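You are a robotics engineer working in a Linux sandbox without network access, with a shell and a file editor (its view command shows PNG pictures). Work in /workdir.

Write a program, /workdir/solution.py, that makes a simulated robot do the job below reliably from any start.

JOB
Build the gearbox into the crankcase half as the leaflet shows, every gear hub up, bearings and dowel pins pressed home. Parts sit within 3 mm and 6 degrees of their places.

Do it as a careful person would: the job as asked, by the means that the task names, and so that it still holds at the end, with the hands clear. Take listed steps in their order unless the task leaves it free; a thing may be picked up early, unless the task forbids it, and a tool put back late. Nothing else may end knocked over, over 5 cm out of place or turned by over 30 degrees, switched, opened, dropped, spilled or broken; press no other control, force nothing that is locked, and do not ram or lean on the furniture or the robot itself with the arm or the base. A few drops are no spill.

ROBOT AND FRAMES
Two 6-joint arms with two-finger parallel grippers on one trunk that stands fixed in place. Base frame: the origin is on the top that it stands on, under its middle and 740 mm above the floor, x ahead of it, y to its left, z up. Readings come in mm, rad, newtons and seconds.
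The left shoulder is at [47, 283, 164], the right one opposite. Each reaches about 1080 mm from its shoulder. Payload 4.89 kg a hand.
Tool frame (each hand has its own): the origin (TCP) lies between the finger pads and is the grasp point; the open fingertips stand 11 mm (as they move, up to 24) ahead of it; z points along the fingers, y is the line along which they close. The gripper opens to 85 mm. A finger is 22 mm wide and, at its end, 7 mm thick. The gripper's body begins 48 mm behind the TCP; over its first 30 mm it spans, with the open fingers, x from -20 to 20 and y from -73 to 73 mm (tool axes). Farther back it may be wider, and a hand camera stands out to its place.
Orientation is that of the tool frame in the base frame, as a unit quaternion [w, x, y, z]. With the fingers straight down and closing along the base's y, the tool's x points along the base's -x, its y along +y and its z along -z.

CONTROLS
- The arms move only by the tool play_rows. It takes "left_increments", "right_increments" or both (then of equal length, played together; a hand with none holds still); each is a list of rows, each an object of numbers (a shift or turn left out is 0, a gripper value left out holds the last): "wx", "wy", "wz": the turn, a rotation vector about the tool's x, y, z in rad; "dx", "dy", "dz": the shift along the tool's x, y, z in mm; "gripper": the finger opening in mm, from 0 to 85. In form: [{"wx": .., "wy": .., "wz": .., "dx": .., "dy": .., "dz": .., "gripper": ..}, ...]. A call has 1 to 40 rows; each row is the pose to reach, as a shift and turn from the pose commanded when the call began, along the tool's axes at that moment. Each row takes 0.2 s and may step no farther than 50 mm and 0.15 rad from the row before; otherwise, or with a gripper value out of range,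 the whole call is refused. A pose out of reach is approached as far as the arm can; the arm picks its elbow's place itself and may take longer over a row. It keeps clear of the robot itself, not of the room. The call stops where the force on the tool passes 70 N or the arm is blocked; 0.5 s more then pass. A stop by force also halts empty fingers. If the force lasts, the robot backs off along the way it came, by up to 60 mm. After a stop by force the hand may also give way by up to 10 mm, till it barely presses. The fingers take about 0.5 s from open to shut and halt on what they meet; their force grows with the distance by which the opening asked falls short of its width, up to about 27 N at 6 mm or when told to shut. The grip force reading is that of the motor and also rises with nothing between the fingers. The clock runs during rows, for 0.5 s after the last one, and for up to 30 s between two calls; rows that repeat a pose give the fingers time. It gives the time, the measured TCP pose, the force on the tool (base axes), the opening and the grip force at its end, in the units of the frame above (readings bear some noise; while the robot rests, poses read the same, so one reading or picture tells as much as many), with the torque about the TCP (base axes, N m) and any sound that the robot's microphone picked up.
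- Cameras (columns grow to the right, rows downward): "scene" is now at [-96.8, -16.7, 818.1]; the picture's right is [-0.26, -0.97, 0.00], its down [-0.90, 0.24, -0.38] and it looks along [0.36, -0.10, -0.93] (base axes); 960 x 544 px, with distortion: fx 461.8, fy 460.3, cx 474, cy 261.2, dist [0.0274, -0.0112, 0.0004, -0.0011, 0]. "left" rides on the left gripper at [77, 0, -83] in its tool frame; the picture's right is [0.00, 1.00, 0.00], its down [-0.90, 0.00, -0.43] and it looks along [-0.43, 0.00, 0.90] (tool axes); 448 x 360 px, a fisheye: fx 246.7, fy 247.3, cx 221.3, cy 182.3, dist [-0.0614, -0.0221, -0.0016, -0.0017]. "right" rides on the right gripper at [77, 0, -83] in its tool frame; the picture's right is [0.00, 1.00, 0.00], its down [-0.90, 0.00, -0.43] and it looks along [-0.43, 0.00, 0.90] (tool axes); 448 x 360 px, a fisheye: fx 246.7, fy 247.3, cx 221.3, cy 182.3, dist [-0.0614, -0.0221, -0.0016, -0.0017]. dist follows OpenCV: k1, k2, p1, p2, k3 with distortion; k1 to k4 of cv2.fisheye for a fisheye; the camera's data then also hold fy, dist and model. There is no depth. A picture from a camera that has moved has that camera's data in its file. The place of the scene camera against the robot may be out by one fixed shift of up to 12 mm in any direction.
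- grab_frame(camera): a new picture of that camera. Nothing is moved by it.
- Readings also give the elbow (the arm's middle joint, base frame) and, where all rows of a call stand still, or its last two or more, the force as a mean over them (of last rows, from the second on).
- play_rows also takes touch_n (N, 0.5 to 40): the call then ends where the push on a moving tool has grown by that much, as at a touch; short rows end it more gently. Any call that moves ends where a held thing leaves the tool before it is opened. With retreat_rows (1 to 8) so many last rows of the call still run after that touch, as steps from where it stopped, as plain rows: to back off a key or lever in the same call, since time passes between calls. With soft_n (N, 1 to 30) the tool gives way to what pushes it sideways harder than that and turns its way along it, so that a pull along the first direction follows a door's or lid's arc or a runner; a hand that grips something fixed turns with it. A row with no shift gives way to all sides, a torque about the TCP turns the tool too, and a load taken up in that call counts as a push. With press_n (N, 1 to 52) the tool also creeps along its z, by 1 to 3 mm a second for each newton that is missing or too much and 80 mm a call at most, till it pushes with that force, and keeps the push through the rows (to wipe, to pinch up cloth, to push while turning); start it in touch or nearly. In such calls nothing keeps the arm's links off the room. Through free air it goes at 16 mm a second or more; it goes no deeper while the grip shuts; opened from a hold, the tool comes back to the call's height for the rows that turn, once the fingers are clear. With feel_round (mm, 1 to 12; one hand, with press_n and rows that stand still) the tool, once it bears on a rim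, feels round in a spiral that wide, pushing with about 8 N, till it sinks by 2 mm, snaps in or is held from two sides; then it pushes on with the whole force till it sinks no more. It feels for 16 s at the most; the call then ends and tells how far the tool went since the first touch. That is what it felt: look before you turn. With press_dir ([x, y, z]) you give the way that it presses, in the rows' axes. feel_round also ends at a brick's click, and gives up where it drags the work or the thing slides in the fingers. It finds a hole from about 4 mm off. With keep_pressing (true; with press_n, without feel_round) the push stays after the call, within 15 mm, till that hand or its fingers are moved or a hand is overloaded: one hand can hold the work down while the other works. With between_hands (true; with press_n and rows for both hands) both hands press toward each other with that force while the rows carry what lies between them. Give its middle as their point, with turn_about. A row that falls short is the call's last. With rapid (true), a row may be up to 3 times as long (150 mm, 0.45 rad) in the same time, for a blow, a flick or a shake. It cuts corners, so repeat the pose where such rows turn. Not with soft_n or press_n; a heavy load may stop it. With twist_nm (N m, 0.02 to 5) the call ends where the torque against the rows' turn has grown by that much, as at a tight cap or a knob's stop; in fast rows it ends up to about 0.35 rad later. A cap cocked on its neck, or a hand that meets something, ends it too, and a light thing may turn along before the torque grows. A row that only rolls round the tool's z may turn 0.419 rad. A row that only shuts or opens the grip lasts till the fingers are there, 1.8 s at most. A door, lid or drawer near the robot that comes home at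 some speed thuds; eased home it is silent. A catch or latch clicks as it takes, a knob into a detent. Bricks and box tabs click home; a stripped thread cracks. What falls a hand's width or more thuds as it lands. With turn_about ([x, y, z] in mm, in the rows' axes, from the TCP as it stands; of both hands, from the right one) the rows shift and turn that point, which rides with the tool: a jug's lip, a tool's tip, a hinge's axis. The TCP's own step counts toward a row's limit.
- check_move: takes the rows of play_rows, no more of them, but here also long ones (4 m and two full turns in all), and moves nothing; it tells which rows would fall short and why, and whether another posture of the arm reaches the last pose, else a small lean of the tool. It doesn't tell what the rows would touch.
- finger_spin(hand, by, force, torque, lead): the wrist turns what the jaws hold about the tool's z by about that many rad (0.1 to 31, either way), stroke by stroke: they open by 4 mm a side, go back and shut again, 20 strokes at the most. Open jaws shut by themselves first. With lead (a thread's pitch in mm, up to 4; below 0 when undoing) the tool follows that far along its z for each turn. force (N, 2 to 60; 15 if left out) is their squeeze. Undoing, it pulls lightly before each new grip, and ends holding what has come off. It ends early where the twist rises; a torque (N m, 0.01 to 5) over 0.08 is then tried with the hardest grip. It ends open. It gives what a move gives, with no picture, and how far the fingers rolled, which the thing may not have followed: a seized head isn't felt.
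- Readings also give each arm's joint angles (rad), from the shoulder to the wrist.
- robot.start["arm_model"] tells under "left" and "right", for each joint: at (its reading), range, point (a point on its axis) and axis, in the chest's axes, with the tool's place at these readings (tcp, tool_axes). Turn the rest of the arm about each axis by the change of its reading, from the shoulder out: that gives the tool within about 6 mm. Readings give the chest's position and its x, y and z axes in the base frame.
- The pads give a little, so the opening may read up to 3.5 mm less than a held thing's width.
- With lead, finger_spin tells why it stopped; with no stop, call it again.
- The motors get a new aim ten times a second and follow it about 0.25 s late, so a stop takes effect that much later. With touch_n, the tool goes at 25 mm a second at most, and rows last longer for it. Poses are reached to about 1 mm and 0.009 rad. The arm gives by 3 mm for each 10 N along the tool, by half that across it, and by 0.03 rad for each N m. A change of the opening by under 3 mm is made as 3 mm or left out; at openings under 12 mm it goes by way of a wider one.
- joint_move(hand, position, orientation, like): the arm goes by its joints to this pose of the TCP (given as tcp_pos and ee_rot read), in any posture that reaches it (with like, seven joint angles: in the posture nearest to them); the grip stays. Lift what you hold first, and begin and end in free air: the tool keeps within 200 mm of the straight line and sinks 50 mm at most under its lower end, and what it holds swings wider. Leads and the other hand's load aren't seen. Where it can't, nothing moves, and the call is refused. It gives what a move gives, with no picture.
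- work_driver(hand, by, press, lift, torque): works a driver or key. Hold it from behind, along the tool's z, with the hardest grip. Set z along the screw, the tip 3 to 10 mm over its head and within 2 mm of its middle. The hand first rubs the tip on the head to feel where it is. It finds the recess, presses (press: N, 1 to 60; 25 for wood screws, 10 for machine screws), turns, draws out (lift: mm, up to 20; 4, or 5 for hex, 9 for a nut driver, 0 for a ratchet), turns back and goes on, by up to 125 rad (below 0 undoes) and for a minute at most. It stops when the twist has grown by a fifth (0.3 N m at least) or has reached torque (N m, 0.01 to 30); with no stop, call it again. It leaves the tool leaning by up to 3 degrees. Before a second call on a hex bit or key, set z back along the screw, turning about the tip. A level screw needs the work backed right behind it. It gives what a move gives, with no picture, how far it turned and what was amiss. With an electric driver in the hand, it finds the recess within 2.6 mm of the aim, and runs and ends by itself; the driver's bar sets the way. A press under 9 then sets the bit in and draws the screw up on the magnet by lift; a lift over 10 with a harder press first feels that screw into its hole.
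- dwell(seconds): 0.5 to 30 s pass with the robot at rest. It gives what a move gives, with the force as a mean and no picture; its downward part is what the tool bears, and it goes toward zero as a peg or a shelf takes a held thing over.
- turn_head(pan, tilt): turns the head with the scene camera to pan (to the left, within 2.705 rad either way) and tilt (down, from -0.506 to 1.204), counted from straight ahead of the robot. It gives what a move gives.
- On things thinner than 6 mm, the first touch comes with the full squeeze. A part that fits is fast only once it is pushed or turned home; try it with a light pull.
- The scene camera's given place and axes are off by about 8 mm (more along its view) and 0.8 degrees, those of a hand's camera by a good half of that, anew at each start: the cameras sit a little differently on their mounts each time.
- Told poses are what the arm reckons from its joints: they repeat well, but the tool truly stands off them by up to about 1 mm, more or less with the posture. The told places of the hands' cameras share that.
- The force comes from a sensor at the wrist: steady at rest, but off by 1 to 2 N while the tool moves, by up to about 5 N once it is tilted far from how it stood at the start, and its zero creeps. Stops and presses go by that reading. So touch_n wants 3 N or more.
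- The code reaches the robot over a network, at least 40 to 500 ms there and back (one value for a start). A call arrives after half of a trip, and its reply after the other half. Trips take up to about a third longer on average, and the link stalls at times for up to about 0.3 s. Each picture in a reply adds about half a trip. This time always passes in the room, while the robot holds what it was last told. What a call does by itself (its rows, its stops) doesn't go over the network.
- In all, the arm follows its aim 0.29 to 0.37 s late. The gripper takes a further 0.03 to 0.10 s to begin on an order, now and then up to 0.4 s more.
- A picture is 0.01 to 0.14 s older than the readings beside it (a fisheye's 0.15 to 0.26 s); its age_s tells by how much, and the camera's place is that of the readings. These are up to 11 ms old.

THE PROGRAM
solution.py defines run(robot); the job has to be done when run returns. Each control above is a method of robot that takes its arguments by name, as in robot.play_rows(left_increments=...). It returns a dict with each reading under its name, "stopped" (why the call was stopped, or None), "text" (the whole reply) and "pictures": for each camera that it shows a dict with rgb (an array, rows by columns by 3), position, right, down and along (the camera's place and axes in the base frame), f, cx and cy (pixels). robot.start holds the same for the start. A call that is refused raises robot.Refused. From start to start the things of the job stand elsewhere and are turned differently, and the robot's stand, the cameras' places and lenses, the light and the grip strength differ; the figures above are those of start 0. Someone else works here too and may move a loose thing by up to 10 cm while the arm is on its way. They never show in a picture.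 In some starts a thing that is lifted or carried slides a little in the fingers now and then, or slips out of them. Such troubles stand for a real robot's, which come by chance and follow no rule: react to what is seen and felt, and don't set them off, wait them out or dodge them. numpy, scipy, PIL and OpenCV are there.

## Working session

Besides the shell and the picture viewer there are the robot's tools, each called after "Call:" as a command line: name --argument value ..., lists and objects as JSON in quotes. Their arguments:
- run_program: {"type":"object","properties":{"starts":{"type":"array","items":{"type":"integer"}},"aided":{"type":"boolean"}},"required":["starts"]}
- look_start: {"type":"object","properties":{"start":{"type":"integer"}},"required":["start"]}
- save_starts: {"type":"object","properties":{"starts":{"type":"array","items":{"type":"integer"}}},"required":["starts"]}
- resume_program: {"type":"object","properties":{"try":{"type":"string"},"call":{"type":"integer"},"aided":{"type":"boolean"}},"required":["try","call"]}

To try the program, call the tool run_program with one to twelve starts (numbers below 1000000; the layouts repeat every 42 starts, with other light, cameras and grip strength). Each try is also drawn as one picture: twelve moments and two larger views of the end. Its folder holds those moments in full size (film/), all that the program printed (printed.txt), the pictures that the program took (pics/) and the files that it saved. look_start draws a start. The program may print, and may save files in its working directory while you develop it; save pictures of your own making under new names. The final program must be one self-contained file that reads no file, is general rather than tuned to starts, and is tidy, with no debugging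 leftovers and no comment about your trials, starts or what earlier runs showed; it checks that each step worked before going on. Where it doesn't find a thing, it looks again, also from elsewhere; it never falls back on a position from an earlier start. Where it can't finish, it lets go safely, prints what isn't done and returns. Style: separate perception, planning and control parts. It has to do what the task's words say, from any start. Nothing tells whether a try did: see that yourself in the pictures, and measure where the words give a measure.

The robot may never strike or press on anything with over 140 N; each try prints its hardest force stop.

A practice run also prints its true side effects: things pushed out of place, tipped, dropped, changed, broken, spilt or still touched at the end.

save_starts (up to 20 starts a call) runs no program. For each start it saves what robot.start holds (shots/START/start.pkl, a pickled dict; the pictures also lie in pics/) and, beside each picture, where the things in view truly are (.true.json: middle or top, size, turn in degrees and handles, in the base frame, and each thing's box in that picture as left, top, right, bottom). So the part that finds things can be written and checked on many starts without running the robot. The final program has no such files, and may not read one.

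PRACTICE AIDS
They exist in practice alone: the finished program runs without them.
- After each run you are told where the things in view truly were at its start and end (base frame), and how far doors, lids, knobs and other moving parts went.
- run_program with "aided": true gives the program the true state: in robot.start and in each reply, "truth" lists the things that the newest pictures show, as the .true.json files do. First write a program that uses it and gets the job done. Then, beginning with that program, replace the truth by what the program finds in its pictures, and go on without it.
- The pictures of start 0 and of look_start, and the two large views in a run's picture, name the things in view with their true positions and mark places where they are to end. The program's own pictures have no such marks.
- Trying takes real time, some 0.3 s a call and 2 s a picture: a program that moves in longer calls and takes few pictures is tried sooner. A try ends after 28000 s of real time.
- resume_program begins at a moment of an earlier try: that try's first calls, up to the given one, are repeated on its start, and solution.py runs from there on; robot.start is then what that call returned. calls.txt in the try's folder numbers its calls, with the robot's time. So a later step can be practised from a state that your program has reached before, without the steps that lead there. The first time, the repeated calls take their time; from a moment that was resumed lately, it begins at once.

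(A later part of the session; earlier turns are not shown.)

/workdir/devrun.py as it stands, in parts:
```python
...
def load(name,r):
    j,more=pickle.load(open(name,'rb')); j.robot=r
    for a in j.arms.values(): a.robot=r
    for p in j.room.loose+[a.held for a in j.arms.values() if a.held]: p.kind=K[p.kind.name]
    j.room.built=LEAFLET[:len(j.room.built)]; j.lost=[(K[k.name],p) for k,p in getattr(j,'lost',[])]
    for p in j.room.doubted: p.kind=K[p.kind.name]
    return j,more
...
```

Call:
run_program --starts '[134,135,136,137,138,139,140,141,142,143,144,145]'

```text
start 134: the program ran to its end; ended at 1343 s after 556 calls; force stops 0; side effects: none; picture: runs/035_start134/film.png
truly, at the start (base frame, mm): smallest black gear middle [347.0, 414.0, 9.0], turned -87.0 degrees; largest silver gear middle [494.0, -185.0, 9.0], turned 119.0 degrees; small black gear middle [489.0, 507.0, 9.0], turned -114.0 degrees; large silver gear middle [416.0, 64.0, 9.0], turned -38.0 degrees; large black gear middle [310.0, 343.0, 9.0], turned -121.0 degrees; small silver gear middle [244.0, -160.0, 9.0], turned -41.0 degrees; largest black gear middle [275.0, 434.0, 9.0], turned 139.0 degrees; smallest silver gear middle [104.0, 135.0, 9.0], turned -23.0 degrees; wide shift fork middle [464.0, 167.0, 8.0], turned 170.0 degrees; narrow shift fork middle [220.0, 345.0, 8.0], turned -158.0 degrees; shift drum middle [449.0, 376.0, 35.0], turned 32.0 degrees; small ball bearing middle [381.0, 462.0, 5.0], turned -180.0 degrees; large ball bearing middle [383.0, -95.0, 6.0], turned 172.0 degrees; dowel pin middle [419.0, 494.0, 5.0], turned 171.0 degrees; dowel pin middle [315.0, 561.0, 5.0], turned -22.0 degrees; gearbox leaflet middle [629.0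, 204.0, 133.0], turned -90.0 degrees
truly, at the end (base frame, mm): largest silver gear middle [305.0, 182.0, 35.0], turned -170.0 degrees; small black gear middle [305.0, 234.0, 52.0], turned -2.0 degrees; large silver gear middle [305.0, 182.0, 52.0], turned 31.0 degrees; large black gear middle [305.0, 234.0, 69.0], turned -71.0 degrees; small silver gear middle [305.0, 182.0, 69.0], turned 27.0 degrees; largest black gear middle [305.0, 234.0, 86.0], turned -100.0 degrees; smallest silver gear middle [305.0, 181.0, 86.0], turned 98.0 degrees; narrow shift fork middle [331.0, 220.0, 78.0], turned 150.0 degrees; shift drum middle [380.0, 208.0, 58.0], turned -23.0 degrees; small ball bearing middle [305.0, 234.0, 100.0], turned -180.0 degrees; large ball bearing middle [305.0, 182.0, 101.0], turned -123.0 degrees; dowel pin middle [305.0, 117.0, 50.0], turned 33.0 degrees; dowel pin middle [305.0, 291.0, 50.0], turned 89.0 degrees
the narrow shift fork has slipped out; trying again
the largest black gear has slipped out; trying again
the largest black gear has slipped out; trying again
the smallest silver gear has slipped out; trying again
the dowel pin has slipped out; trying again
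The gearbox is built.

start 135: the program ran to its end; ended at 1289 s after 547 calls; force stops 0; side effects: none; picture: runs/035_start135/film.png
truly, at the start (base frame, mm): smallest black gear middle [516.0, 462.0, 9.0], turned 91.0 degrees; largest silver gear middle [410.0, -82.0, 9.0], turned 92.0 degrees; small black gear middle [191.0, 290.0, 9.0], turned 94.0 degrees; large silver gear middle [192.0, -7.0, 9.0], turned 92.0 degrees; large black gear middle [281.0, 326.0, 9.0], turned -12.0 degrees; small silver gear middle [424.0, 13.0, 9.0], turned 82.0 degrees; largest black gear middle [370.0, 270.0, 9.0], turned 166.0 degrees; smallest silver gear middle [143.0, 217.0, 9.0], turned 115.0 degrees; wide shift fork middle [359.0, 402.0, 8.0], turned 114.0 degrees; narrow shift fork middle [401.0, 143.0, 8.0], turned 148.0 degrees; shift drum middle [170.0, 541.0, 35.0], turned 79.0 degrees; small ball bearing middle [453.0, 254.0, 5.0], turned 93.0 degrees; large ball bearing middle [139.0, -117.0, 6.0], turned -161.0 degrees; dowel pin middle [244.0, 447.0, 5.0], turned 18.0 degrees; dowel pin middle [388.0, 516.0, 5.0], turned -78.0 degrees; gearbox leaflet middle [592.0, 150.0, 133.0], turned -90.0 degrees
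truly, at the end (base frame, mm): largest silver gear middle [255.0, 132.0, 35.0], turned 174.0 degrees; large silver gear middle [255.0, 132.0, 52.0], turned 172.0 degrees; large black gear middle [255.0, 184.0, 69.0], turned 57.0 degrees; small silver gear middle [255.0, 132.0, 69.0], turned -149.0 degrees; largest black gear middle [255.0, 185.0, 86.0], turned -124.0 degrees; smallest silver gear middle [255.0, 132.0, 86.0], turned 174.0 degrees; wide shift fork middle [280.0, 146.0, 61.0], turned -150.0 degrees; narrow shift fork middle [281.0, 170.0, 78.0], turned 150.0 degrees; shift drum middle [330.0, 158.0, 58.0], turned -132.0 degrees; small ball bearing middle [255.0, 184.0, 100.0], turned 35.0 degrees; large ball bearing middle [255.0, 132.0, 101.0], turned -133.0 degrees; dowel pin middle [255.0, 67.0, 50.0], turned -82.0 degrees; dowel pin middle [255.0, 241.0, 50.0], turned 40.0 degrees
the smallest black gear has slipped out; trying again
the smallest black gear has slipped out; trying again
the large ball bearing has slipped out; trying again
The gearbox is built.

start 136: the program ran to its end; ended at 1392 s after 655 calls; force stops 0; side effects: none; picture: runs/035_start136/film.png
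truly, at the start (base frame, mm): smallest black gear middle [150.0, 174.0, 9.0], turned -172.0 degrees; largest silver gear middle [236.0, -464.0, 9.0], turned 180.0 degrees; small black gear middle [482.0, 133.0, 9.0], turned -112.0 degrees; large silver gear middle [37.0, -283.0, 9.0], turned -27.0 degrees; large black gear middle [38.0, -135.0, 9.0], turned 49.0 degrees; small silver gear middle [254.0, -366.0, 9.0], turned -9.0 degrees; largest black gear middle [303.0, 154.0, 9.0], turned -173.0 degrees; smallest silver gear middle [337.0, -473.0, 9.0], turned -8.0 degrees; wide shift fork middle [347.0, -286.0, 8.0], turned 19.0 degrees; narrow shift fork middle [384.0, -183.0, 8.0], turned -110.0 degrees; shift drum middle [266.0, 16.0, 35.0], turned -45.0 degrees; small ball bearing middle [340.0, -94.0, 5.0], turned -138.0 degrees; large ball bearing middle [469.0, -484.0, 6.0], turned -18.0 degrees; dowel pin middle [392.0, -92.0, 5.0], turned -39.0 degrees; dowel pin middle [41.0, -208.0, 5.0], turned 95.0 degrees; gearbox leaflet middle [529.0, -205.0, 133.0], turned -91.0 degrees
truly, at the end (base frame, mm): largest silver gear middle [205.0, -218.0, 35.0], turned 40.0 degrees; small black gear middle [205.0, -166.0, 52.0], turned 10.0 degrees; large silver gear middle [205.0, -218.0, 52.0], turned 123.0 degrees; large black gear middle [205.0, -165.0, 69.0], turned 167.0 degrees; small silver gear middle [205.0, -218.0, 69.0], turned -127.0 degrees; largest black gear middle [205.0, -166.0, 86.0], turned -153.0 degrees; smallest silver gear middle [205.0, -218.0, 86.0], turned 61.0 degrees; wide shift fork middle [230.0, -204.0, 61.0], turned -150.0 degrees; narrow shift fork middle [231.0, -180.0, 78.0], turned 150.0 degrees; shift drum middle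 [280.0, -192.0, 58.0], turned -80.0 degrees; small ball bearing middle [205.0, -166.0, 100.0], turned -137.0 degrees; large ball bearing middle [205.0, -218.0, 101.0], turned -66.0 degrees; dowel pin middle [205.0, -109.0, 50.0], turned 68.0 degrees; dowel pin middle [205.0, -283.0, 50.0], turned 80.0 degrees
the dowel pin lies otherwise than thought; trying again
the right arm fell short; trying again
Stopped: the dowel pin is not to be found.
Not done: dowel pin

start 137: the program ran to its end; ended at 1617 s after 654 calls; force stops 0; side effects: none; picture: runs/035_start137/film.png
truly, at the start (base frame, mm): smallest black gear middle [248.0, 157.0, 9.0], turned 178.0 degrees; largest silver gear middle [317.0, -286.0, 9.0], turned -109.0 degrees; small black gear middle [21.0, 142.0, 9.0], turned -135.0 degrees; large silver gear middle [-2.0, -127.0, 9.0], turned -125.0 degrees; large black gear middle [228.0, -165.0, 9.0], turned -48.0 degrees; small silver gear middle [134.0, -210.0, 9.0], turned 49.0 degrees; largest black gear middle [201.0, 384.0, 9.0], turned -116.0 degrees; smallest silver gear middle [84.0, 74.0, 9.0], turned -2.0 degrees; wide shift fork middle [357.0, -55.0, 8.0], turned 13.0 degrees; narrow shift fork middle [354.0, 62.0, 8.0], turned -86.0 degrees; shift drum middle [533.0, 256.0, 35.0], turned -167.0 degrees; small ball bearing middle [306.0, 336.0, 5.0], turned -152.0 degrees; large ball bearing middle [387.0, -130.0, 6.0], turned 83.0 degrees; dowel pin middle [406.0, 92.0, 5.0], turned -170.0 degrees; dowel pin middle [401.0, 260.0, 5.0], turned 164.0 degrees; gearbox leaflet middle [543.0, -24.0, 133.0], turned -88.0 degrees
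truly, at the end (base frame, mm): 
the largest silver gear has slipped out; trying again
the grip on the large silver gear is not right; trying again
the small silver gear has slipped out; trying again
the narrow shift fork has slipped out; trying again
the narrow shift fork is not where it was; trying again
the large ball bearing has slipped out; trying again
The gearbox is built.

start 138: the program ran to its end; ended at 884 s after 436 calls; force stops 0; side effects: none; picture: runs/035_start138/film.png
truly, at the start (base frame, mm): smallest black gear middle [326.0, 506.0, 9.0], turned 102.0 degrees; largest silver gear middle [526.0, -180.0, 9.0], turned 24.0 degrees; small black gear middle [225.0, 317.0, 9.0], turned -30.0 degrees; large silver gear middle [134.0, 67.0, 9.0], turned 125.0 degrees; large black gear middle [106.0, 227.0, 9.0], turned -131.0 degrees; small silver gear middle [197.0, -205.0, 9.0], turned -39.0 degrees; largest black gear middle [324.0, 336.0, 9.0], turned 142.0 degrees; smallest silver gear middle [246.0, -80.0, 9.0], turned 4.0 degrees; wide shift fork middle [426.0, 64.0, 8.0], turned -61.0 degrees; narrow shift fork middle [513.0, 405.0, 8.0], turned -156.0 degrees; shift drum middle [380.0, 551.0, 35.0], turned -37.0 degrees; small ball bearing middle [262.0, 436.0, 5.0], turned 4.0 degrees; large ball bearing middle [252.0, -10.0, 6.0], turned -149.0 degrees; dowel pin middle [430.0, 480.0, 5.0], turned 20.0 degrees; dowel pin middle [546.0, 515.0, 5.0], turned -167.0 degrees; gearbox leaflet middle [589.0, 142.0, 133.0], turned -90.0 degrees
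truly, at the end (base frame, mm): 
the small silver gear is not where it was; trying again
The gearbox is built.

start 139: the program ran to its end; ended at 1023 s after 515 calls; force stops 0; side effects: none; picture: runs/035_start139/film.png
truly, at the start (base frame, mm): smallest black gear middle [440.0, 328.0, 9.0], turned 66.0 degrees; largest silver gear middle [304.0, -175.0, 9.0], turned -17.0 degrees; small black gear middle [202.0, 538.0, 9.0], turned -74.0 degrees; large silver gear middle [193.0, 45.0, 9.0], turned -86.0 degrees; large black gear middle [148.0, 244.0, 9.0], turned -171.0 degrees; small silver gear middle [375.0, -66.0, 9.0], turned -7.0 degrees; largest black gear middle [223.0, 438.0, 9.0], turned -74.0 degrees; smallest silver gear middle [548.0, -125.0, 9.0], turned 114.0 degrees; wide shift fork middle [477.0, 152.0, 8.0], turned -123.0 degrees; narrow shift fork middle [459.0, 249.0, 8.0], turned 20.0 degrees; shift drum middle [440.0, 484.0, 35.0], turned -111.0 degrees; small ball bearing middle [367.0, 588.0, 5.0], turned 73.0 degrees; large ball bearing middle [366.0, 33.0, 6.0], turned 13.0 degrees; dowel pin middle [356.0, 345.0, 5.0], turned 73.0 degrees; dowel pin middle [588.0, 449.0, 5.0], turned -128.0 degrees; gearbox leaflet middle [641.0, 204.0, 133.0], turned -88.0 degrees
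truly, at the end (base frame, mm): 
The gearbox is built.

start 140: the program ran to its end; ended at 1033 s after 496 calls; force stops 0; side effects: none; picture: runs/035_start140/film.png
truly, at the start (base frame, mm): smallest black gear middle [159.0, 272.0, 9.0], turned -79.0 degrees; largest silver gear middle [284.0, -388.0, 9.0], turned 48.0 degrees; small black gear middle [126.0, -45.0, 9.0], turned -76.0 degrees; large silver gear middle [110.0, -175.0, 9.0], turned -54.0 degrees; large black gear middle [53.0, 157.0, 9.0], turned -77.0 degrees; small silver gear middle [127.0, -276.0, 9.0], turned -94.0 degrees; largest black gear middle [314.0, 387.0, 9.0], turned -53.0 degrees; smallest silver gear middle [237.0, -215.0, 9.0], turned 90.0 degrees; wide shift fork middle [339.0, -95.0, 8.0], turned 116.0 degrees; narrow shift fork middle [350.0, 17.0, 8.0], turned 78.0 degrees; shift drum middle [315.0, 128.0, 35.0], turned 68.0 degrees; small ball bearing middle [267.0, 285.0, 5.0], turned -160.0 degrees; large ball bearing middle [313.0, -225.0, 6.0], turned 68.0 degrees; dowel pin middle [137.0, 138.0, 5.0], turned 112.0 degrees; dowel pin middle [365.0, 314.0, 5.0], turned -116.0 degrees; gearbox leaflet middle [516.0, -59.0, 133.0], turned -93.0 degrees
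truly, at the end (base frame, mm): smallest black gear middle [205.0, 34.0, 35.0], turned 45.0 degrees; largest silver gear middle [205.0, -18.0, 35.0], turned -113.0 degrees; small black gear middle [205.0, 34.0, 52.0], turned -36.0 degrees; large silver gear middle [205.0, -18.0, 52.0], turned 5.0 degrees; large black gear middle [205.0, 34.0, 69.0], turned -17.0 degrees; small silver gear middle [205.0, -18.0, 69.0], turned 86.0 degrees; largest black gear middle [205.0, 34.0, 86.0], turned 9.0 degrees; smallest silver gear middle [205.0, -18.0, 86.0], turned -170.0 degrees; wide shift fork middle [230.0, -4.0, 61.0], turned -151.0 degrees; narrow shift fork middle [231.0, 20.0, 78.0], turned 150.0 degrees; shift drum middle [280.0, 8.0, 58.0], turned 38.0 degrees; small ball bearing middle [205.0, 34.0, 100.0], turned -163.0 degrees; large ball bearing middle [205.0, -18.0, 101.0], turned 144.0 degrees; dowel pin middle [205.0, -83.0, 50.0], turned -66.0 degrees; dowel pin middle [205.0, 91.0, 50.0], turned 47.0 degrees
the large black gear is not where it was; trying again
The gearbox is built.

start 141: the program ran to its end; ended at 1347 s after 561 calls; force stops 0; side effects: none; picture: runs/035_start141/film.png
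truly, at the start (base frame, mm): smallest black gear middle [349.0, 47.0, 9.0], turned 97.0 degrees; largest silver gear middle [399.0, -143.0, 9.0], turned 106.0 degrees; small black gear middle [124.0, 205.0, 9.0], turned 97.0 degrees; large silver gear middle [277.0, -68.0, 9.0], turned 168.0 degrees; large black gear middle [179.0, 519.0, 9.0], turned -37.0 degrees; small silver gear middle [218.0, -167.0, 9.0], turned -18.0 degrees; largest black gear middle [379.0, 443.0, 9.0], turned -122.0 degrees; smallest silver gear middle [95.0, -18.0, 9.0], turned -79.0 degrees; wide shift fork middle [446.0, 81.0, 8.0], turned -82.0 degrees; narrow shift fork middle [428.0, 220.0, 8.0], turned -26.0 degrees; shift drum middle [438.0, 388.0, 16.0], turned -179.0 degrees; small ball bearing middle [215.0, 313.0, 5.0], turned -123.0 degrees; large ball bearing middle [380.0, -20.0, 6.0], turned -165.0 degrees; dowel pin middle [145.0, 353.0, 5.0], turned 129.0 degrees; dowel pin middle [423.0, 145.0, 5.0], turned -159.0 degrees; gearbox leaflet middle [589.0, 164.0, 133.0], turned -90.0 degrees
truly, at the end (base frame, mm): largest silver gear middle [255.0, 132.0, 35.0], turned 165.0 degrees; small black gear middle [255.0, 184.0, 52.0], turned 138.0 degrees; large silver gear middle [255.0, 132.0, 52.0], turned -134.0 degrees; large black gear middle [255.0, 184.0, 69.0], turned 23.0 degrees; small silver gear middle [255.0, 132.0, 69.0], turned 44.0 degrees; largest black gear middle [255.0, 184.0, 86.0], turned -62.0 degrees; smallest silver gear middle [255.0, 132.0, 86.0], turned 48.0 degrees; narrow shift fork middle [281.0, 170.0, 78.0], turned 150.0 degrees; shift drum middle [330.0, 158.0, 58.0], turned 11.0 degrees; small ball bearing middle [255.0, 184.0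, 100.0], turned -122.0 degrees; large ball bearing middle [255.0, 132.0, 101.0], turned -126.0 degrees; dowel pin middle [255.0, 67.0, 50.0], turned -73.0 degrees; dowel pin middle [255.0, 241.0, 50.0], turned 60.0 degrees
the small black gear is not where it was; trying again
the large black gear has slipped out; trying again
the smallest silver gear has slipped out; trying again
the shift drum is not where it was; trying again
the large ball bearing has slipped out; trying again
The gearbox is built.

start 142: the program ran to its end; ended at 856 s after 453 calls; force stops 1, the hardest at 70 N; side effects: none; picture: runs/035_start142/film.png
truly, at the start (base frame, mm): smallest black gear middle [310.0, 542.0, 9.0], turned -134.0 degrees; largest silver gear middle [491.0, -163.0, 9.0], turned -140.0 degrees; small black gear middle [279.0, 355.0, 9.0], turned -110.0 degrees; large silver gear middle [287.0, -91.0, 9.0], turned -133.0 degrees; large black gear middle [370.0, 284.0, 9.0], turned 8.0 degrees; small silver gear middle [154.0, -202.0, 9.0], turned 26.0 degrees; largest black gear middle [362.0, 393.0, 9.0], turned 156.0 degrees; smallest silver gear middle [160.0, 96.0, 9.0], turned -156.0 degrees; wide shift fork middle [485.0, 441.0, 8.0], turned 168.0 degrees; narrow shift fork middle [393.0, 53.0, 8.0], turned 144.0 degrees; shift drum middle [404.0, 495.0, 35.0], turned -178.0 degrees; small ball bearing middle [284.0, 432.0, 5.0], turned -12.0 degrees; large ball bearing middle [178.0, 12.0, 6.0], turned -101.0 degrees; dowel pin middle [189.0, 350.0, 5.0], turned -49.0 degrees; dowel pin middle [329.0, 465.0, 5.0], turned -93.0 degrees; gearbox leaflet middle [578.0, 145.0, 133.0], turned -91.0 degrees
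truly, at the end (base frame, mm): 
The gearbox is built.

start 143: the program ran to its end; ended at 1125 s after 569 calls; force stops 0; side effects: none; picture: runs/035_start143/film.png
truly, at the start (base frame, mm): smallest black gear middle [405.0, 77.0, 9.0], turned 175.0 degrees; largest silver gear middle [457.0, -325.0, 9.0], turned 88.0 degrees; small black gear middle [120.0, 273.0, 9.0], turned 71.0 degrees; large silver gear middle [224.0, -295.0, 9.0], turned 145.0 degrees; large black gear middle [514.0, 226.0, 9.0], turned -12.0 degrees; small silver gear middle [105.0, -256.0, 9.0], turned 90.0 degrees; largest black gear middle [34.0, 281.0, 9.0], turned -63.0 degrees; smallest silver gear middle [343.0, -250.0, 9.0], turned -15.0 degrees; wide shift fork middle [248.0, 201.0, 8.0], turned -52.0 degrees; narrow shift fork middle [50.0, 121.0, 8.0], turned -113.0 degrees; shift drum middle [332.0, 233.0, 35.0], turned -118.0 degrees; small ball bearing middle [247.0, 443.0, 5.0], turned -128.0 degrees; large ball bearing middle [335.0, 0.0, 6.0], turned 60.0 degrees; dowel pin middle [414.0, 19.0, 5.0], turned -30.0 degrees; dowel pin middle [327.0, 297.0, 5.0], turned 136.0 degrees; gearbox leaflet middle [548.0, -56.0, 133.0], turned -90.0 degrees
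truly, at the end (base frame, mm): smallest black gear middle [205.0, 34.0, 35.0], turned -68.0 degrees; largest silver gear middle [205.0, -18.0, 35.0], turned -95.0 degrees; small black gear middle [205.0, 34.0, 52.0], turned 101.0 degrees; large silver gear middle [205.0, -19.0, 52.0], turned -14.0 degrees; large black gear middle [205.0, 34.0, 69.0], turned 26.0 degrees; small silver gear middle [205.0, -18.0, 69.0], turned 54.0 degrees; largest black gear middle [205.0, 34.0, 86.0], turned -5.0 degrees; smallest silver gear middle [205.0, -18.0, 86.0], turned 55.0 degrees; wide shift fork middle [231.0, -4.0, 61.0], turned -149.0 degrees; narrow shift fork middle [231.0, 20.0, 78.0], turned 150.0 degrees; shift drum middle [280.0, 8.0, 58.0], turned -143.0 degrees; small ball bearing middle [205.0, 34.0, 100.0], turned 105.0 degrees; large ball bearing middle [205.0, -18.0, 101.0], turned -36.0 degrees; dowel pin middle [205.0, -83.0, 50.0], turned -56.0 degrees; dowel pin middle [205.0, 91.0, 50.0], turned 46.0 degrees
the largest silver gear has slipped out; trying again
the large ball bearing is not where it was; trying again
The gearbox is built.

start 144: the program ran to its end; ended at 914 s after 460 calls; force stops 0; side effects: none; picture: runs/035_start144/film.png
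truly, at the start (base frame, mm): smallest black gear middle [479.0, 249.0, 9.0], turned 142.0 degrees; largest silver gear middle [457.0, -131.0, 9.0], turned 138.0 degrees; small black gear middle [379.0, 496.0, 9.0], turned -161.0 degrees; large silver gear middle [182.0, 91.0, 9.0], turned 59.0 degrees; large black gear middle [360.0, 413.0, 9.0], turned 2.0 degrees; small silver gear middle [203.0, -160.0, 9.0], turned 22.0 degrees; largest black gear middle [194.0, 200.0, 9.0], turned 3.0 degrees; smallest silver gear middle [434.0, -13.0, 9.0], turned -42.0 degrees; wide shift fork middle [463.0, 188.0, 8.0], turned -169.0 degrees; narrow shift fork middle [499.0, 519.0, 8.0], turned 4.0 degrees; shift drum middle [444.0, 441.0, 35.0], turned -10.0 degrees; small ball bearing middle [384.0, 350.0, 5.0], turned -86.0 degrees; large ball bearing middle [442.0, 88.0, 6.0], turned 101.0 degrees; dowel pin middle [440.0, 642.0, 5.0], turned 13.0 degrees; dowel pin middle [295.0, 349.0, 5.0], turned -177.0 degrees; gearbox leaflet middle [648.0, 202.0, 133.0], turned -91.0 degrees
truly, at the end (base frame, mm): 
the right arm has no way there; trying again
The gearbox is built.

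start 145: the program ran to its end; ended at 988 s after 533 calls; force stops 0; side effects: none; picture: runs/035_start145/film.png
truly, at the start (base frame, mm): smallest black gear middle [345.0, 96.0, 9.0], turned -89.0 degrees; largest silver gear middle [274.0, -284.0, 9.0], turned 145.0 degrees; small black gear middle [535.0, 225.0, 9.0], turned -33.0 degrees; large silver gear middle [261.0, -160.0, 9.0], turned -121.0 degrees; large black gear middle [227.0, 323.0, 9.0], turned 143.0 degrees; small silver gear middle [108.0, -293.0, 9.0], turned 99.0 degrees; largest black gear middle [417.0, 273.0, 9.0], turned 5.0 degrees; smallest silver gear middle [31.0, -128.0, 9.0], turned -75.0 degrees; wide shift fork middle [362.0, -61.0, 8.0], turned -115.0 degrees; narrow shift fork middle [208.0, 229.0, 8.0], turned 124.0 degrees; shift drum middle [89.0, -58.0, 35.0], turned 56.0 degrees; small ball bearing middle [325.0, 213.0, 5.0], turned -20.0 degrees; large ball bearing middle [398.0, -245.0, 6.0], turned -156.0 degrees; dowel pin middle [77.0, 204.0, 5.0], turned 88.0 degrees; dowel pin middle [152.0, 208.0, 5.0], turned 27.0 degrees; gearbox leaflet middle [545.0, -68.0, 133.0], turned -90.0 degrees
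truly, at the end (base frame, mm): 
the right arm has no way there; trying again
The gearbox is built.
```

```bash
cd /workdir; ls runs/035_start138 runs/035_start138/film; cat endview.py; tail -32 runs/035_start136/calls.txt | tr '\n' ';'
```

```text
runs/035_start138:
calls.txt
film
film.png
pics
printed.txt
solution.py

runs/035_start138/film:
00_0s.png
01_15s.png
02_54s.png
03_106s.png
04_163s.png
05_207s.png
06_293s.png
07_364s.png
08_495s.png
09_618s.png
10_804s.png
11_884s.png
import sys,glob,json,cv2,numpy as np
from devrun import *
from data import sheet,label
ims=[]
for run in sys.argv[1:]:
    d=glob.glob(f'runs/*_start{run}')[-1] if '_' not in run else 'runs/'+run
    f=sorted(glob.glob(d+'/pics/*.png'),key=lambda f:int(f.split('/')[-1].split('_')[0])); f=[x for x in f if 'scene' not in x]
    a=cv2.imread(f[-1]); a=(255*(a/255)**0.7).astype(np.uint8)
    e=cv2.imread(sorted(glob.glob(d+'/film/*.png'))[-1]); e=(255*(e/255)**0.7).astype(np.uint8)
    b=e.astype(int); m=(b[...,0]-b[...,2]>45)&(b[...,1]<b[...,0]-35); m[:150]=0; m[400:]=0; m[:,:380]=0; m[:,580:]=0
    y,x=np.nonzero(m); cy,cx=(int(np.median(y)),int(np.median(x))) if len(y) else (270,480)
    c=cv2.resize(e[cy-55:cy+55,cx-78:cx+59],(448,360),interpolation=cv2.INTER_CUBIC)
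    ims+=[label(a,run),c]
sheet(ims,4)
624 1307.2 s play_rows;625 1307.3 s grab_frame;626 1309.7 s play_rows;627 1314.4 s play_rows;628 1319.1 s play_rows;629 1319.2 s grab_frame;630 1323.0 s play_rows;631 1330.0 s play_rows;632 1330.1 s grab_frame;633 1332.1 s play_rows;634 1333.5 s play_rows;635 1341.8 s play_rows;636 1346.1 s play_rows;637 1346.2 s grab_frame;638 1352.8 s play_rows;639 1352.9 s grab_frame;640 1357.7 s play_rows;641 1357.8 s grab_frame;642 1364.0 s play_rows;643 1364.1 s grab_frame;644 1368.7 s play_rows;645 1368.8 s grab_frame;646 1372.6 s play_rows;647 1372.7 s grab_frame;648 1376.0 s play_rows;649 1376.1 s grab_frame;650 1379.8 s play_rows;651 1379.9 s grab_frame;652 1385.1 s play_rows;653 1385.2 s grab_frame;654 1388.8 s play_rows;655 1392.2 s play_rows;
```

View /workdir/runs/035_start138/film.png

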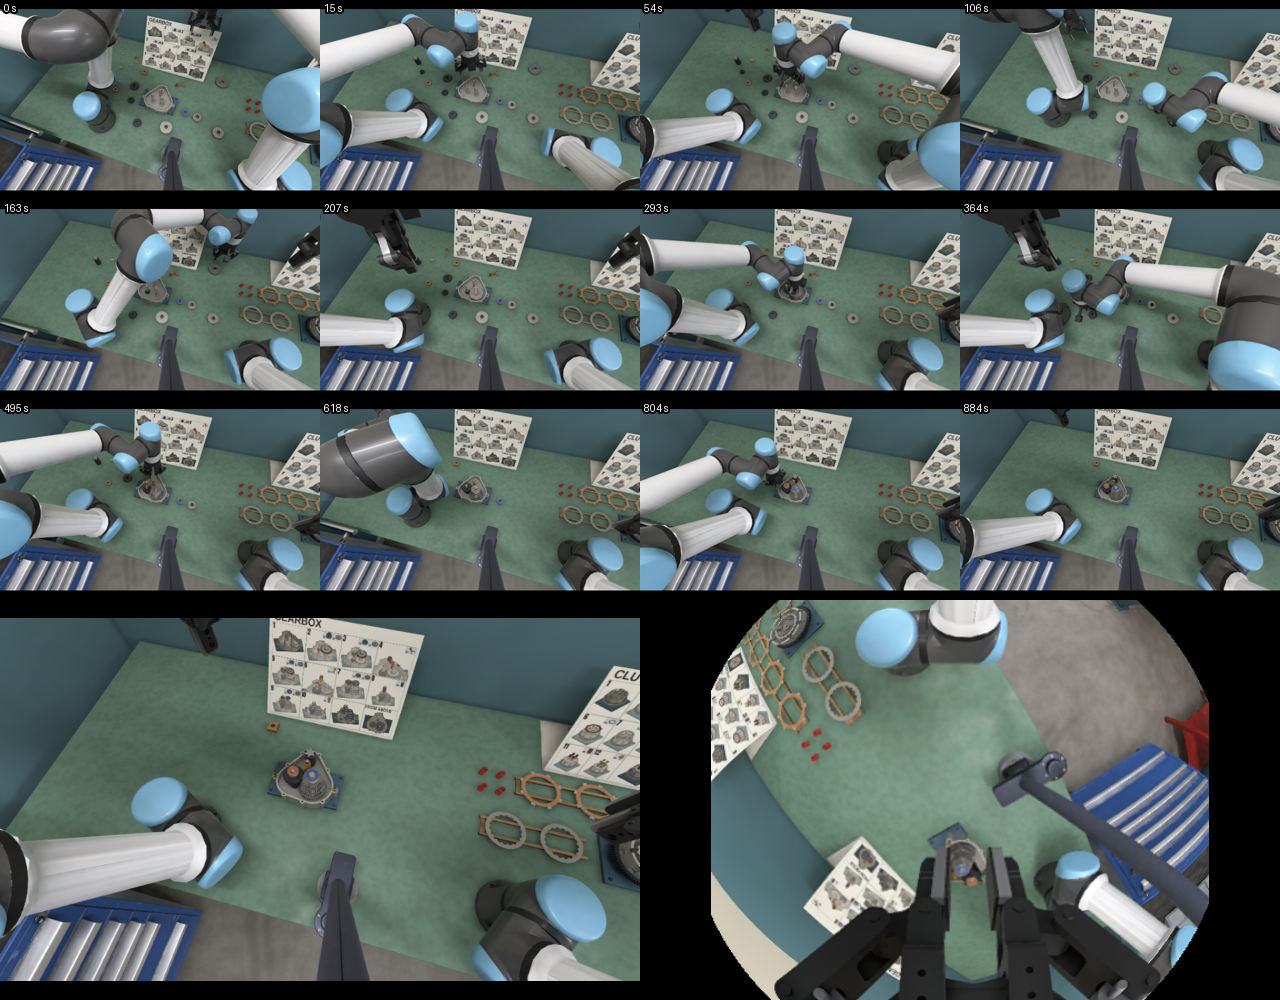

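```bash
cd /workdir && cat > u6.py <<'E'
from devrun import *
import glob
for d in sorted(glob.glob('runs/031_start*')+glob.glob('runs/032_start*')):
    shots,_=pickle.load(open(d+'/shots.pkl','rb')); o=[]
    for s in shots:
        if 'dowel' in s['tag'] or s is shots[-1]:
            t=s['truth']; o.append(s['tag'][:1]+s['cam'][0]+':'+('EMPTY' if not t else ','.join(f"{x['tilt']:.0f}@{x['centre'][2]:.0f}" for x in t if x['name']=='dowel pin')))
    print(d[5:],' '.join(o))
E
python u6.py; python endview.py 035_start137 035_start138 035_start139 035_start142 035_start144 035_start145
```

```text
031_start112 ll:90@5,90@5 ll:90@5,90@5 hl:90@5,177@64 hl:90@5,180@51 ll:90@5,180@50 ll:90@5,180@50 lr:180@10,180@50 lr:180@10,180@50 hr:180@64,180@50 hs:180@50,180@50
031_start113 ls:90@5,90@5
031_start114 lr:90@5,90@5 lr:90@5,90@5 hr:90@5,1@63 hr:90@5,0@51 ll:90@5,0@50 ll:90@5,0@50 hl:4@64,0@50 hr:0@51,0@50 hs:0@50,0@50
031_start115 lr:90@5,90@5 lr:90@5,90@5 hr:176@62,90@5 hr:180@51,90@5 ll:180@50,90@5 ll:180@50,90@5 hl:180@50,0@65 hl:180@50,0@51 hs:180@50,0@50
031_start116 lr:90@5,90@5 lr:90@5,90@5 hr:90@5,178@63 hr:90@5,180@51 ll:EMPTY ll:EMPTY hl:EMPTY hr:EMPTY hs:EMPTY
031_start117 ss:90@5,90@5
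031_start118 ll:90@5,90@5 ll:90@5,90@5 hl:177@63,90@5 hr:EMPTY lr:180@50,90@5 lr:180@50,90@5 lr:180@50,0@10 lr:180@50,0@10 hr:180@50,1@64 hs:180@50,0@50
031_start119 ll:90@5,90@5 ll:90@5,90@5 hl:178@63,90@5 hl:180@51,90@5 ll:180@50,90@5 ll:180@50,90@5 hl:180@50,178@64 hl:EMPTY hs:180@50,180@50
031_start120 ll:90@5,90@5 ll:90@5,90@5 ll:90@5,90@5 ll:90@5,90@5 hl:2@64,90@5 hl:0@51,90@5 ll:0@50,90@5 ll:0@50,90@5 hl:0@50,179@63 hr:0@50,180@51 hs:0@50,180@50
031_start121 lr:90@5,90@5 lr:90@5,90@5 hr:177@63,90@5 hr:180@51,90@5 lr:EMPTY lr:EMPTY hr:EMPTY hr:EMPTY hs:EMPTY
031_start122 hs:90@5,90@5
031_start123 ll:90@5,90@5 ll:90@5,90@5 ll:90@5,90@5 ll:90@5,90@5 hl:176@62,90@5 hl:EMPTY ll:EMPTY ll:EMPTY hl:EMPTY hr:EMPTY hs:EMPTY
032_start124 ll:90@5,90@5 ll:90@5,90@5 ll:180@10,90@5 ll:180@10,90@5 hl:178@64,90@5 lr:180@50,90@5 lr:180@50,90@5 hr:180@50,178@64 hr:180@50,180@51 hs:180@50,180@50
032_start125 ss:90@5,90@5
032_start126 ll:90@5,90@5 ll:90@5,90@5 hl:177@65,90@5 hl:180@51,90@5 lr:180@50,90@5 lr:180@50,90@5 hr:180@50,175@64 hr:EMPTY hs:EMPTY
032_start127 ll:90@5,90@5 ll:90@5,90@5 hl:3@64,90@5 hl:0@50,90@5 lr:0@50,90@5 lr:0@50,90@5 lr:0@50,90@5 lr:0@50,90@5 ll:0@50,90@5 ll:0@50,90@5 hl:0@50,3@64 hl:0@50,0@51 hs:0@50,0@50
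032_start128 ll:90@5,90@5 ll:90@5,90@5 ll:90@5,90@5 ll:90@5,90@5 hl:2@63,90@5 hl:0@51,90@5 lr:0@50,90@5 lr:0@50,90@5 hr:0@50,4@64 hr:0@50,0@51 hs:0@50,0@50
032_start129 ll:90@5,90@5 ll:90@5,90@5 hl:90@5,177@62 hl:EMPTY lr:90@5,180@50 lr:90@5,180@50 ll:90@5,180@50 ll:90@5,180@50 ll:90@5,180@50 ll:90@5,180@50 hl:179@64,180@50 hl:180@51,180@50 hs:180@50,180@50
```

View /workdir/v/a.png

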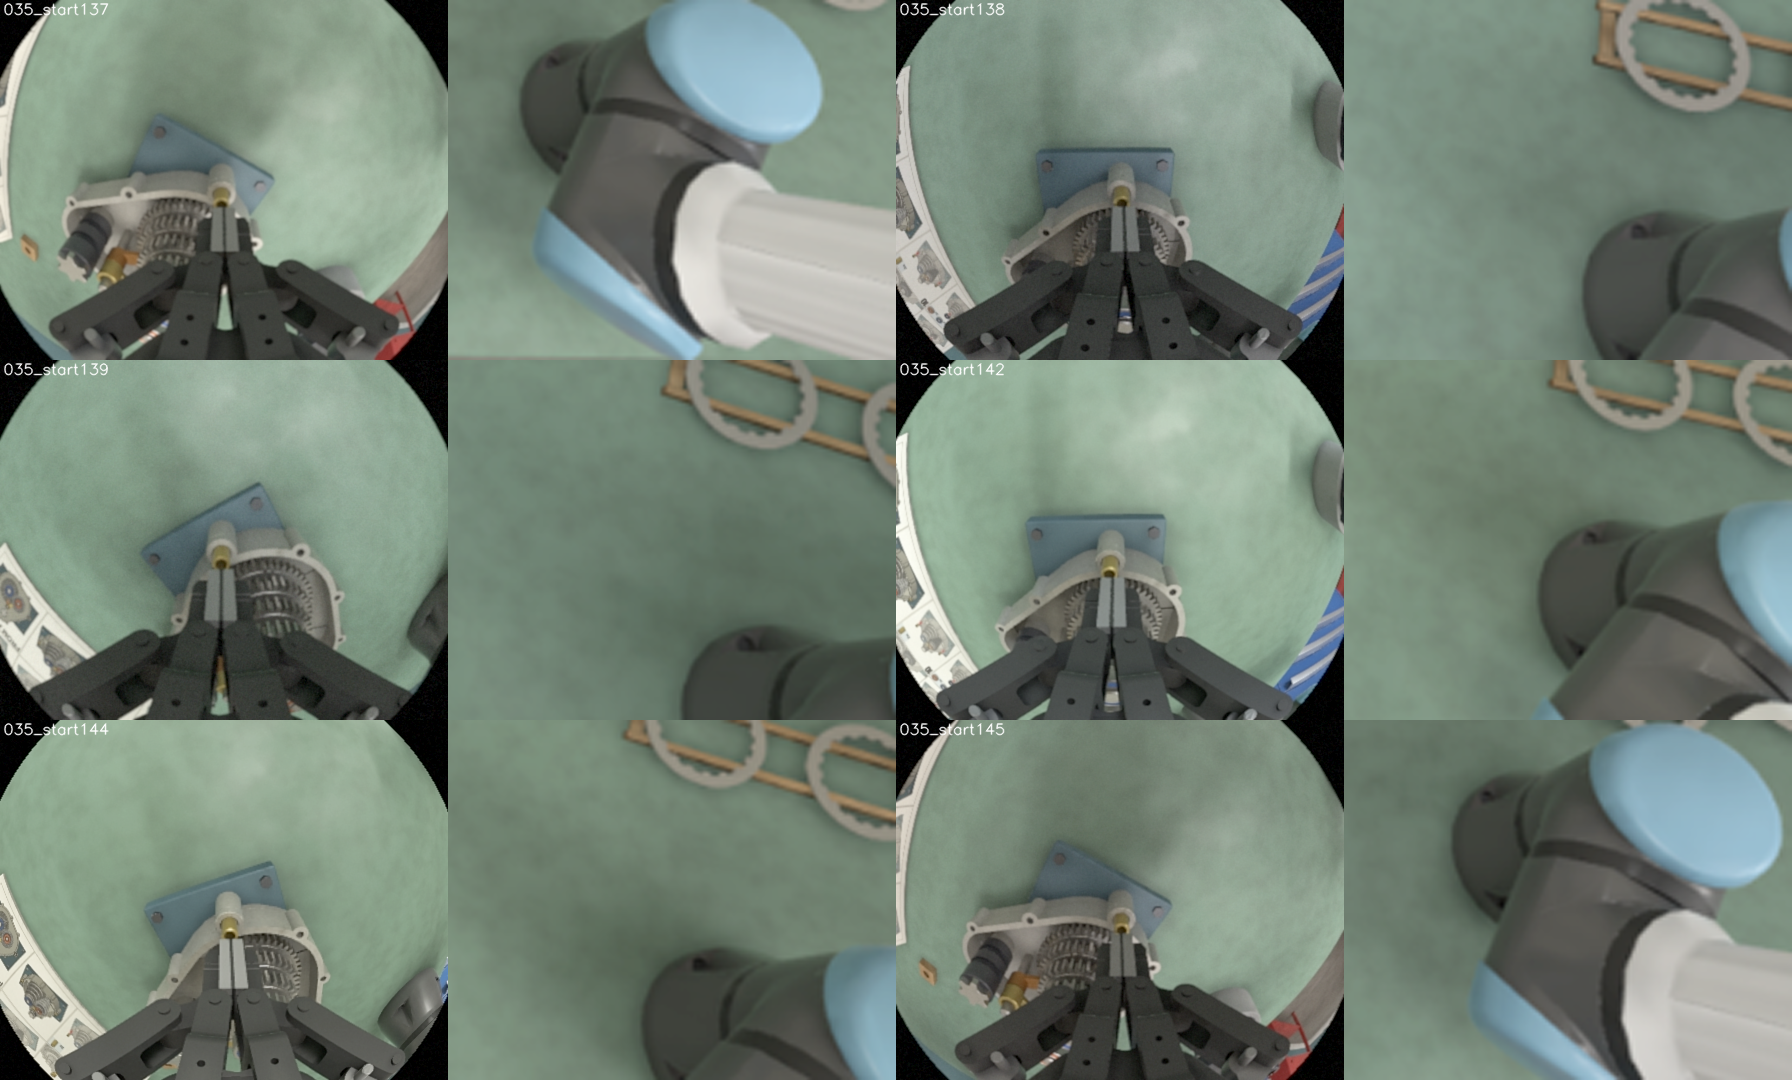

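```bash
cd /workdir && printf 'import sys; sys.path.insert(0,"/workdir")\nfrom devrun import full as run\n' > solution.py; ls runs/035_start138/pics | head -4; head -c 600 runs/035_start138/pics/$(ls runs/035_start138/pics | grep scene.json | head -1)
```

```text
000_left.json
000_left.png
000_right.json
000_right.png
{"position": [-90.4, 24.4, 824.4], "right": [0.3309, -0.9437, 0.0], "down": [-0.8388, -0.2942, -0.4581], "along": [0.4323, 0.1516, -0.8889], "f": 452.3, "cx": 474.0, "cy": 261.2, "fy": 450.8, "dist": [0.0274, -0.0112, 0.0004, -0.0011, 0], "model": "radial", "age_s": 0.045}
```

Call:
run_program --starts '[136,142]'

```text
start 136: the program ran to its end; ended at 1028 s after 528 calls; force stops 0; side effects: none; picture: runs/036_start136/film.png
truly, at the start (base frame, mm): smallest black gear middle [150.0, 174.0, 9.0], turned -172.0 degrees; largest silver gear middle [236.0, -464.0, 9.0], turned 180.0 degrees; small black gear middle [482.0, 133.0, 9.0], turned -112.0 degrees; large silver gear middle [37.0, -283.0, 9.0], turned -27.0 degrees; large black gear middle [38.0, -135.0, 9.0], turned 49.0 degrees; small silver gear middle [254.0, -366.0, 9.0], turned -9.0 degrees; largest black gear middle [303.0, 154.0, 9.0], turned -173.0 degrees; smallest silver gear middle [337.0, -473.0, 9.0], turned -8.0 degrees; wide shift fork middle [347.0, -286.0, 8.0], turned 19.0 degrees; narrow shift fork middle [384.0, -183.0, 8.0], turned -110.0 degrees; shift drum middle [266.0, 16.0, 35.0], turned -45.0 degrees; small ball bearing middle [340.0, -94.0, 5.0], turned -138.0 degrees; large ball bearing middle [469.0, -484.0, 6.0], turned -18.0 degrees; dowel pin middle [392.0, -92.0, 5.0], turned -39.0 degrees; dowel pin middle [41.0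, -208.0, 5.0], turned 95.0 degrees; gearbox leaflet middle [529.0, -205.0, 133.0], turned -91.0 degrees
truly, at the end (base frame, mm): smallest black gear middle [205.0, -166.0, 35.0], turned -42.0 degrees; largest silver gear middle [205.0, -218.0, 35.0], turned 91.0 degrees; small black gear middle [205.0, -166.0, 52.0], turned 9.0 degrees; large silver gear middle [205.0, -218.0, 52.0], turned 113.0 degrees; large black gear middle [205.0, -166.0, 69.0], turned 167.0 degrees; small silver gear middle [205.0, -218.0, 69.0], turned -129.0 degrees; largest black gear middle [205.0, -166.0, 86.0], turned -142.0 degrees; smallest silver gear middle [205.0, -219.0, 86.0], turned 52.0 degrees; wide shift fork middle [231.0, -204.0, 61.0], turned -150.0 degrees; narrow shift fork middle [231.0, -180.0, 78.0], turned 150.0 degrees; shift drum middle [280.0, -192.0, 58.0], turned -80.0 degrees; small ball bearing middle [205.0, -166.0, 100.0], turned -137.0 degrees; large ball bearing middle [205.0, -218.0, 101.0], turned 56.0 degrees; dowel pin middle [205.0, -109.0, 50.0], turned 64.0 degrees; dowel pin middle [205.0, -283.0, 50.0], turned 16.0 degrees

start 142: the program ran to its end; ended at 906 s after 489 calls; force stops 0; side effects: none; picture: runs/036_start142/film.png
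truly, at the start (base frame, mm): smallest black gear middle [310.0, 542.0, 9.0], turned -134.0 degrees; largest silver gear middle [491.0, -163.0, 9.0], turned -140.0 degrees; small black gear middle [279.0, 355.0, 9.0], turned -110.0 degrees; large silver gear middle [287.0, -91.0, 9.0], turned -133.0 degrees; large black gear middle [370.0, 284.0, 9.0], turned 8.0 degrees; small silver gear middle [154.0, -202.0, 9.0], turned 26.0 degrees; largest black gear middle [362.0, 393.0, 9.0], turned 156.0 degrees; smallest silver gear middle [160.0, 96.0, 9.0], turned -156.0 degrees; wide shift fork middle [485.0, 441.0, 8.0], turned 168.0 degrees; narrow shift fork middle [393.0, 53.0, 8.0], turned 144.0 degrees; shift drum middle [404.0, 495.0, 35.0], turned -178.0 degrees; small ball bearing middle [284.0, 432.0, 5.0], turned -12.0 degrees; large ball bearing middle [178.0, 12.0, 6.0], turned -101.0 degrees; dowel pin middle [189.0, 350.0, 5.0], turned -49.0 degrees; dowel pin middle [329.0, 465.0, 5.0], turned -93.0 degrees; gearbox leaflet middle [578.0, 145.0, 133.0], turned -91.0 degrees
truly, at the end (base frame, mm): largest silver gear middle [255.0, 132.0, 35.0], turned -65.0 degrees; small black gear middle [255.0, 184.0, 52.0], turned 20.0 degrees; large silver gear middle [255.0, 132.0, 52.0], turned -65.0 degrees; large black gear middle [255.0, 184.0, 69.0], turned 60.0 degrees; small silver gear middle [255.0, 131.0, 69.0], turned 145.0 degrees; largest black gear middle [255.0, 184.0, 86.0], turned -53.0 degrees; smallest silver gear middle [255.0, 132.0, 86.0], turned -88.0 degrees; narrow shift fork middle [281.0, 170.0, 78.0], turned 150.0 degrees; shift drum middle [330.0, 158.0, 58.0], turned 156.0 degrees; small ball bearing middle [255.0, 184.0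, 100.0], turned -13.0 degrees; large ball bearing middle [255.0, 132.0, 101.0], turned -34.0 degrees; dowel pin middle [255.0, 67.0, 50.0], turned 60.0 degrees; dowel pin middle [255.0, 241.0, 50.0], turned 39.0 degrees
```

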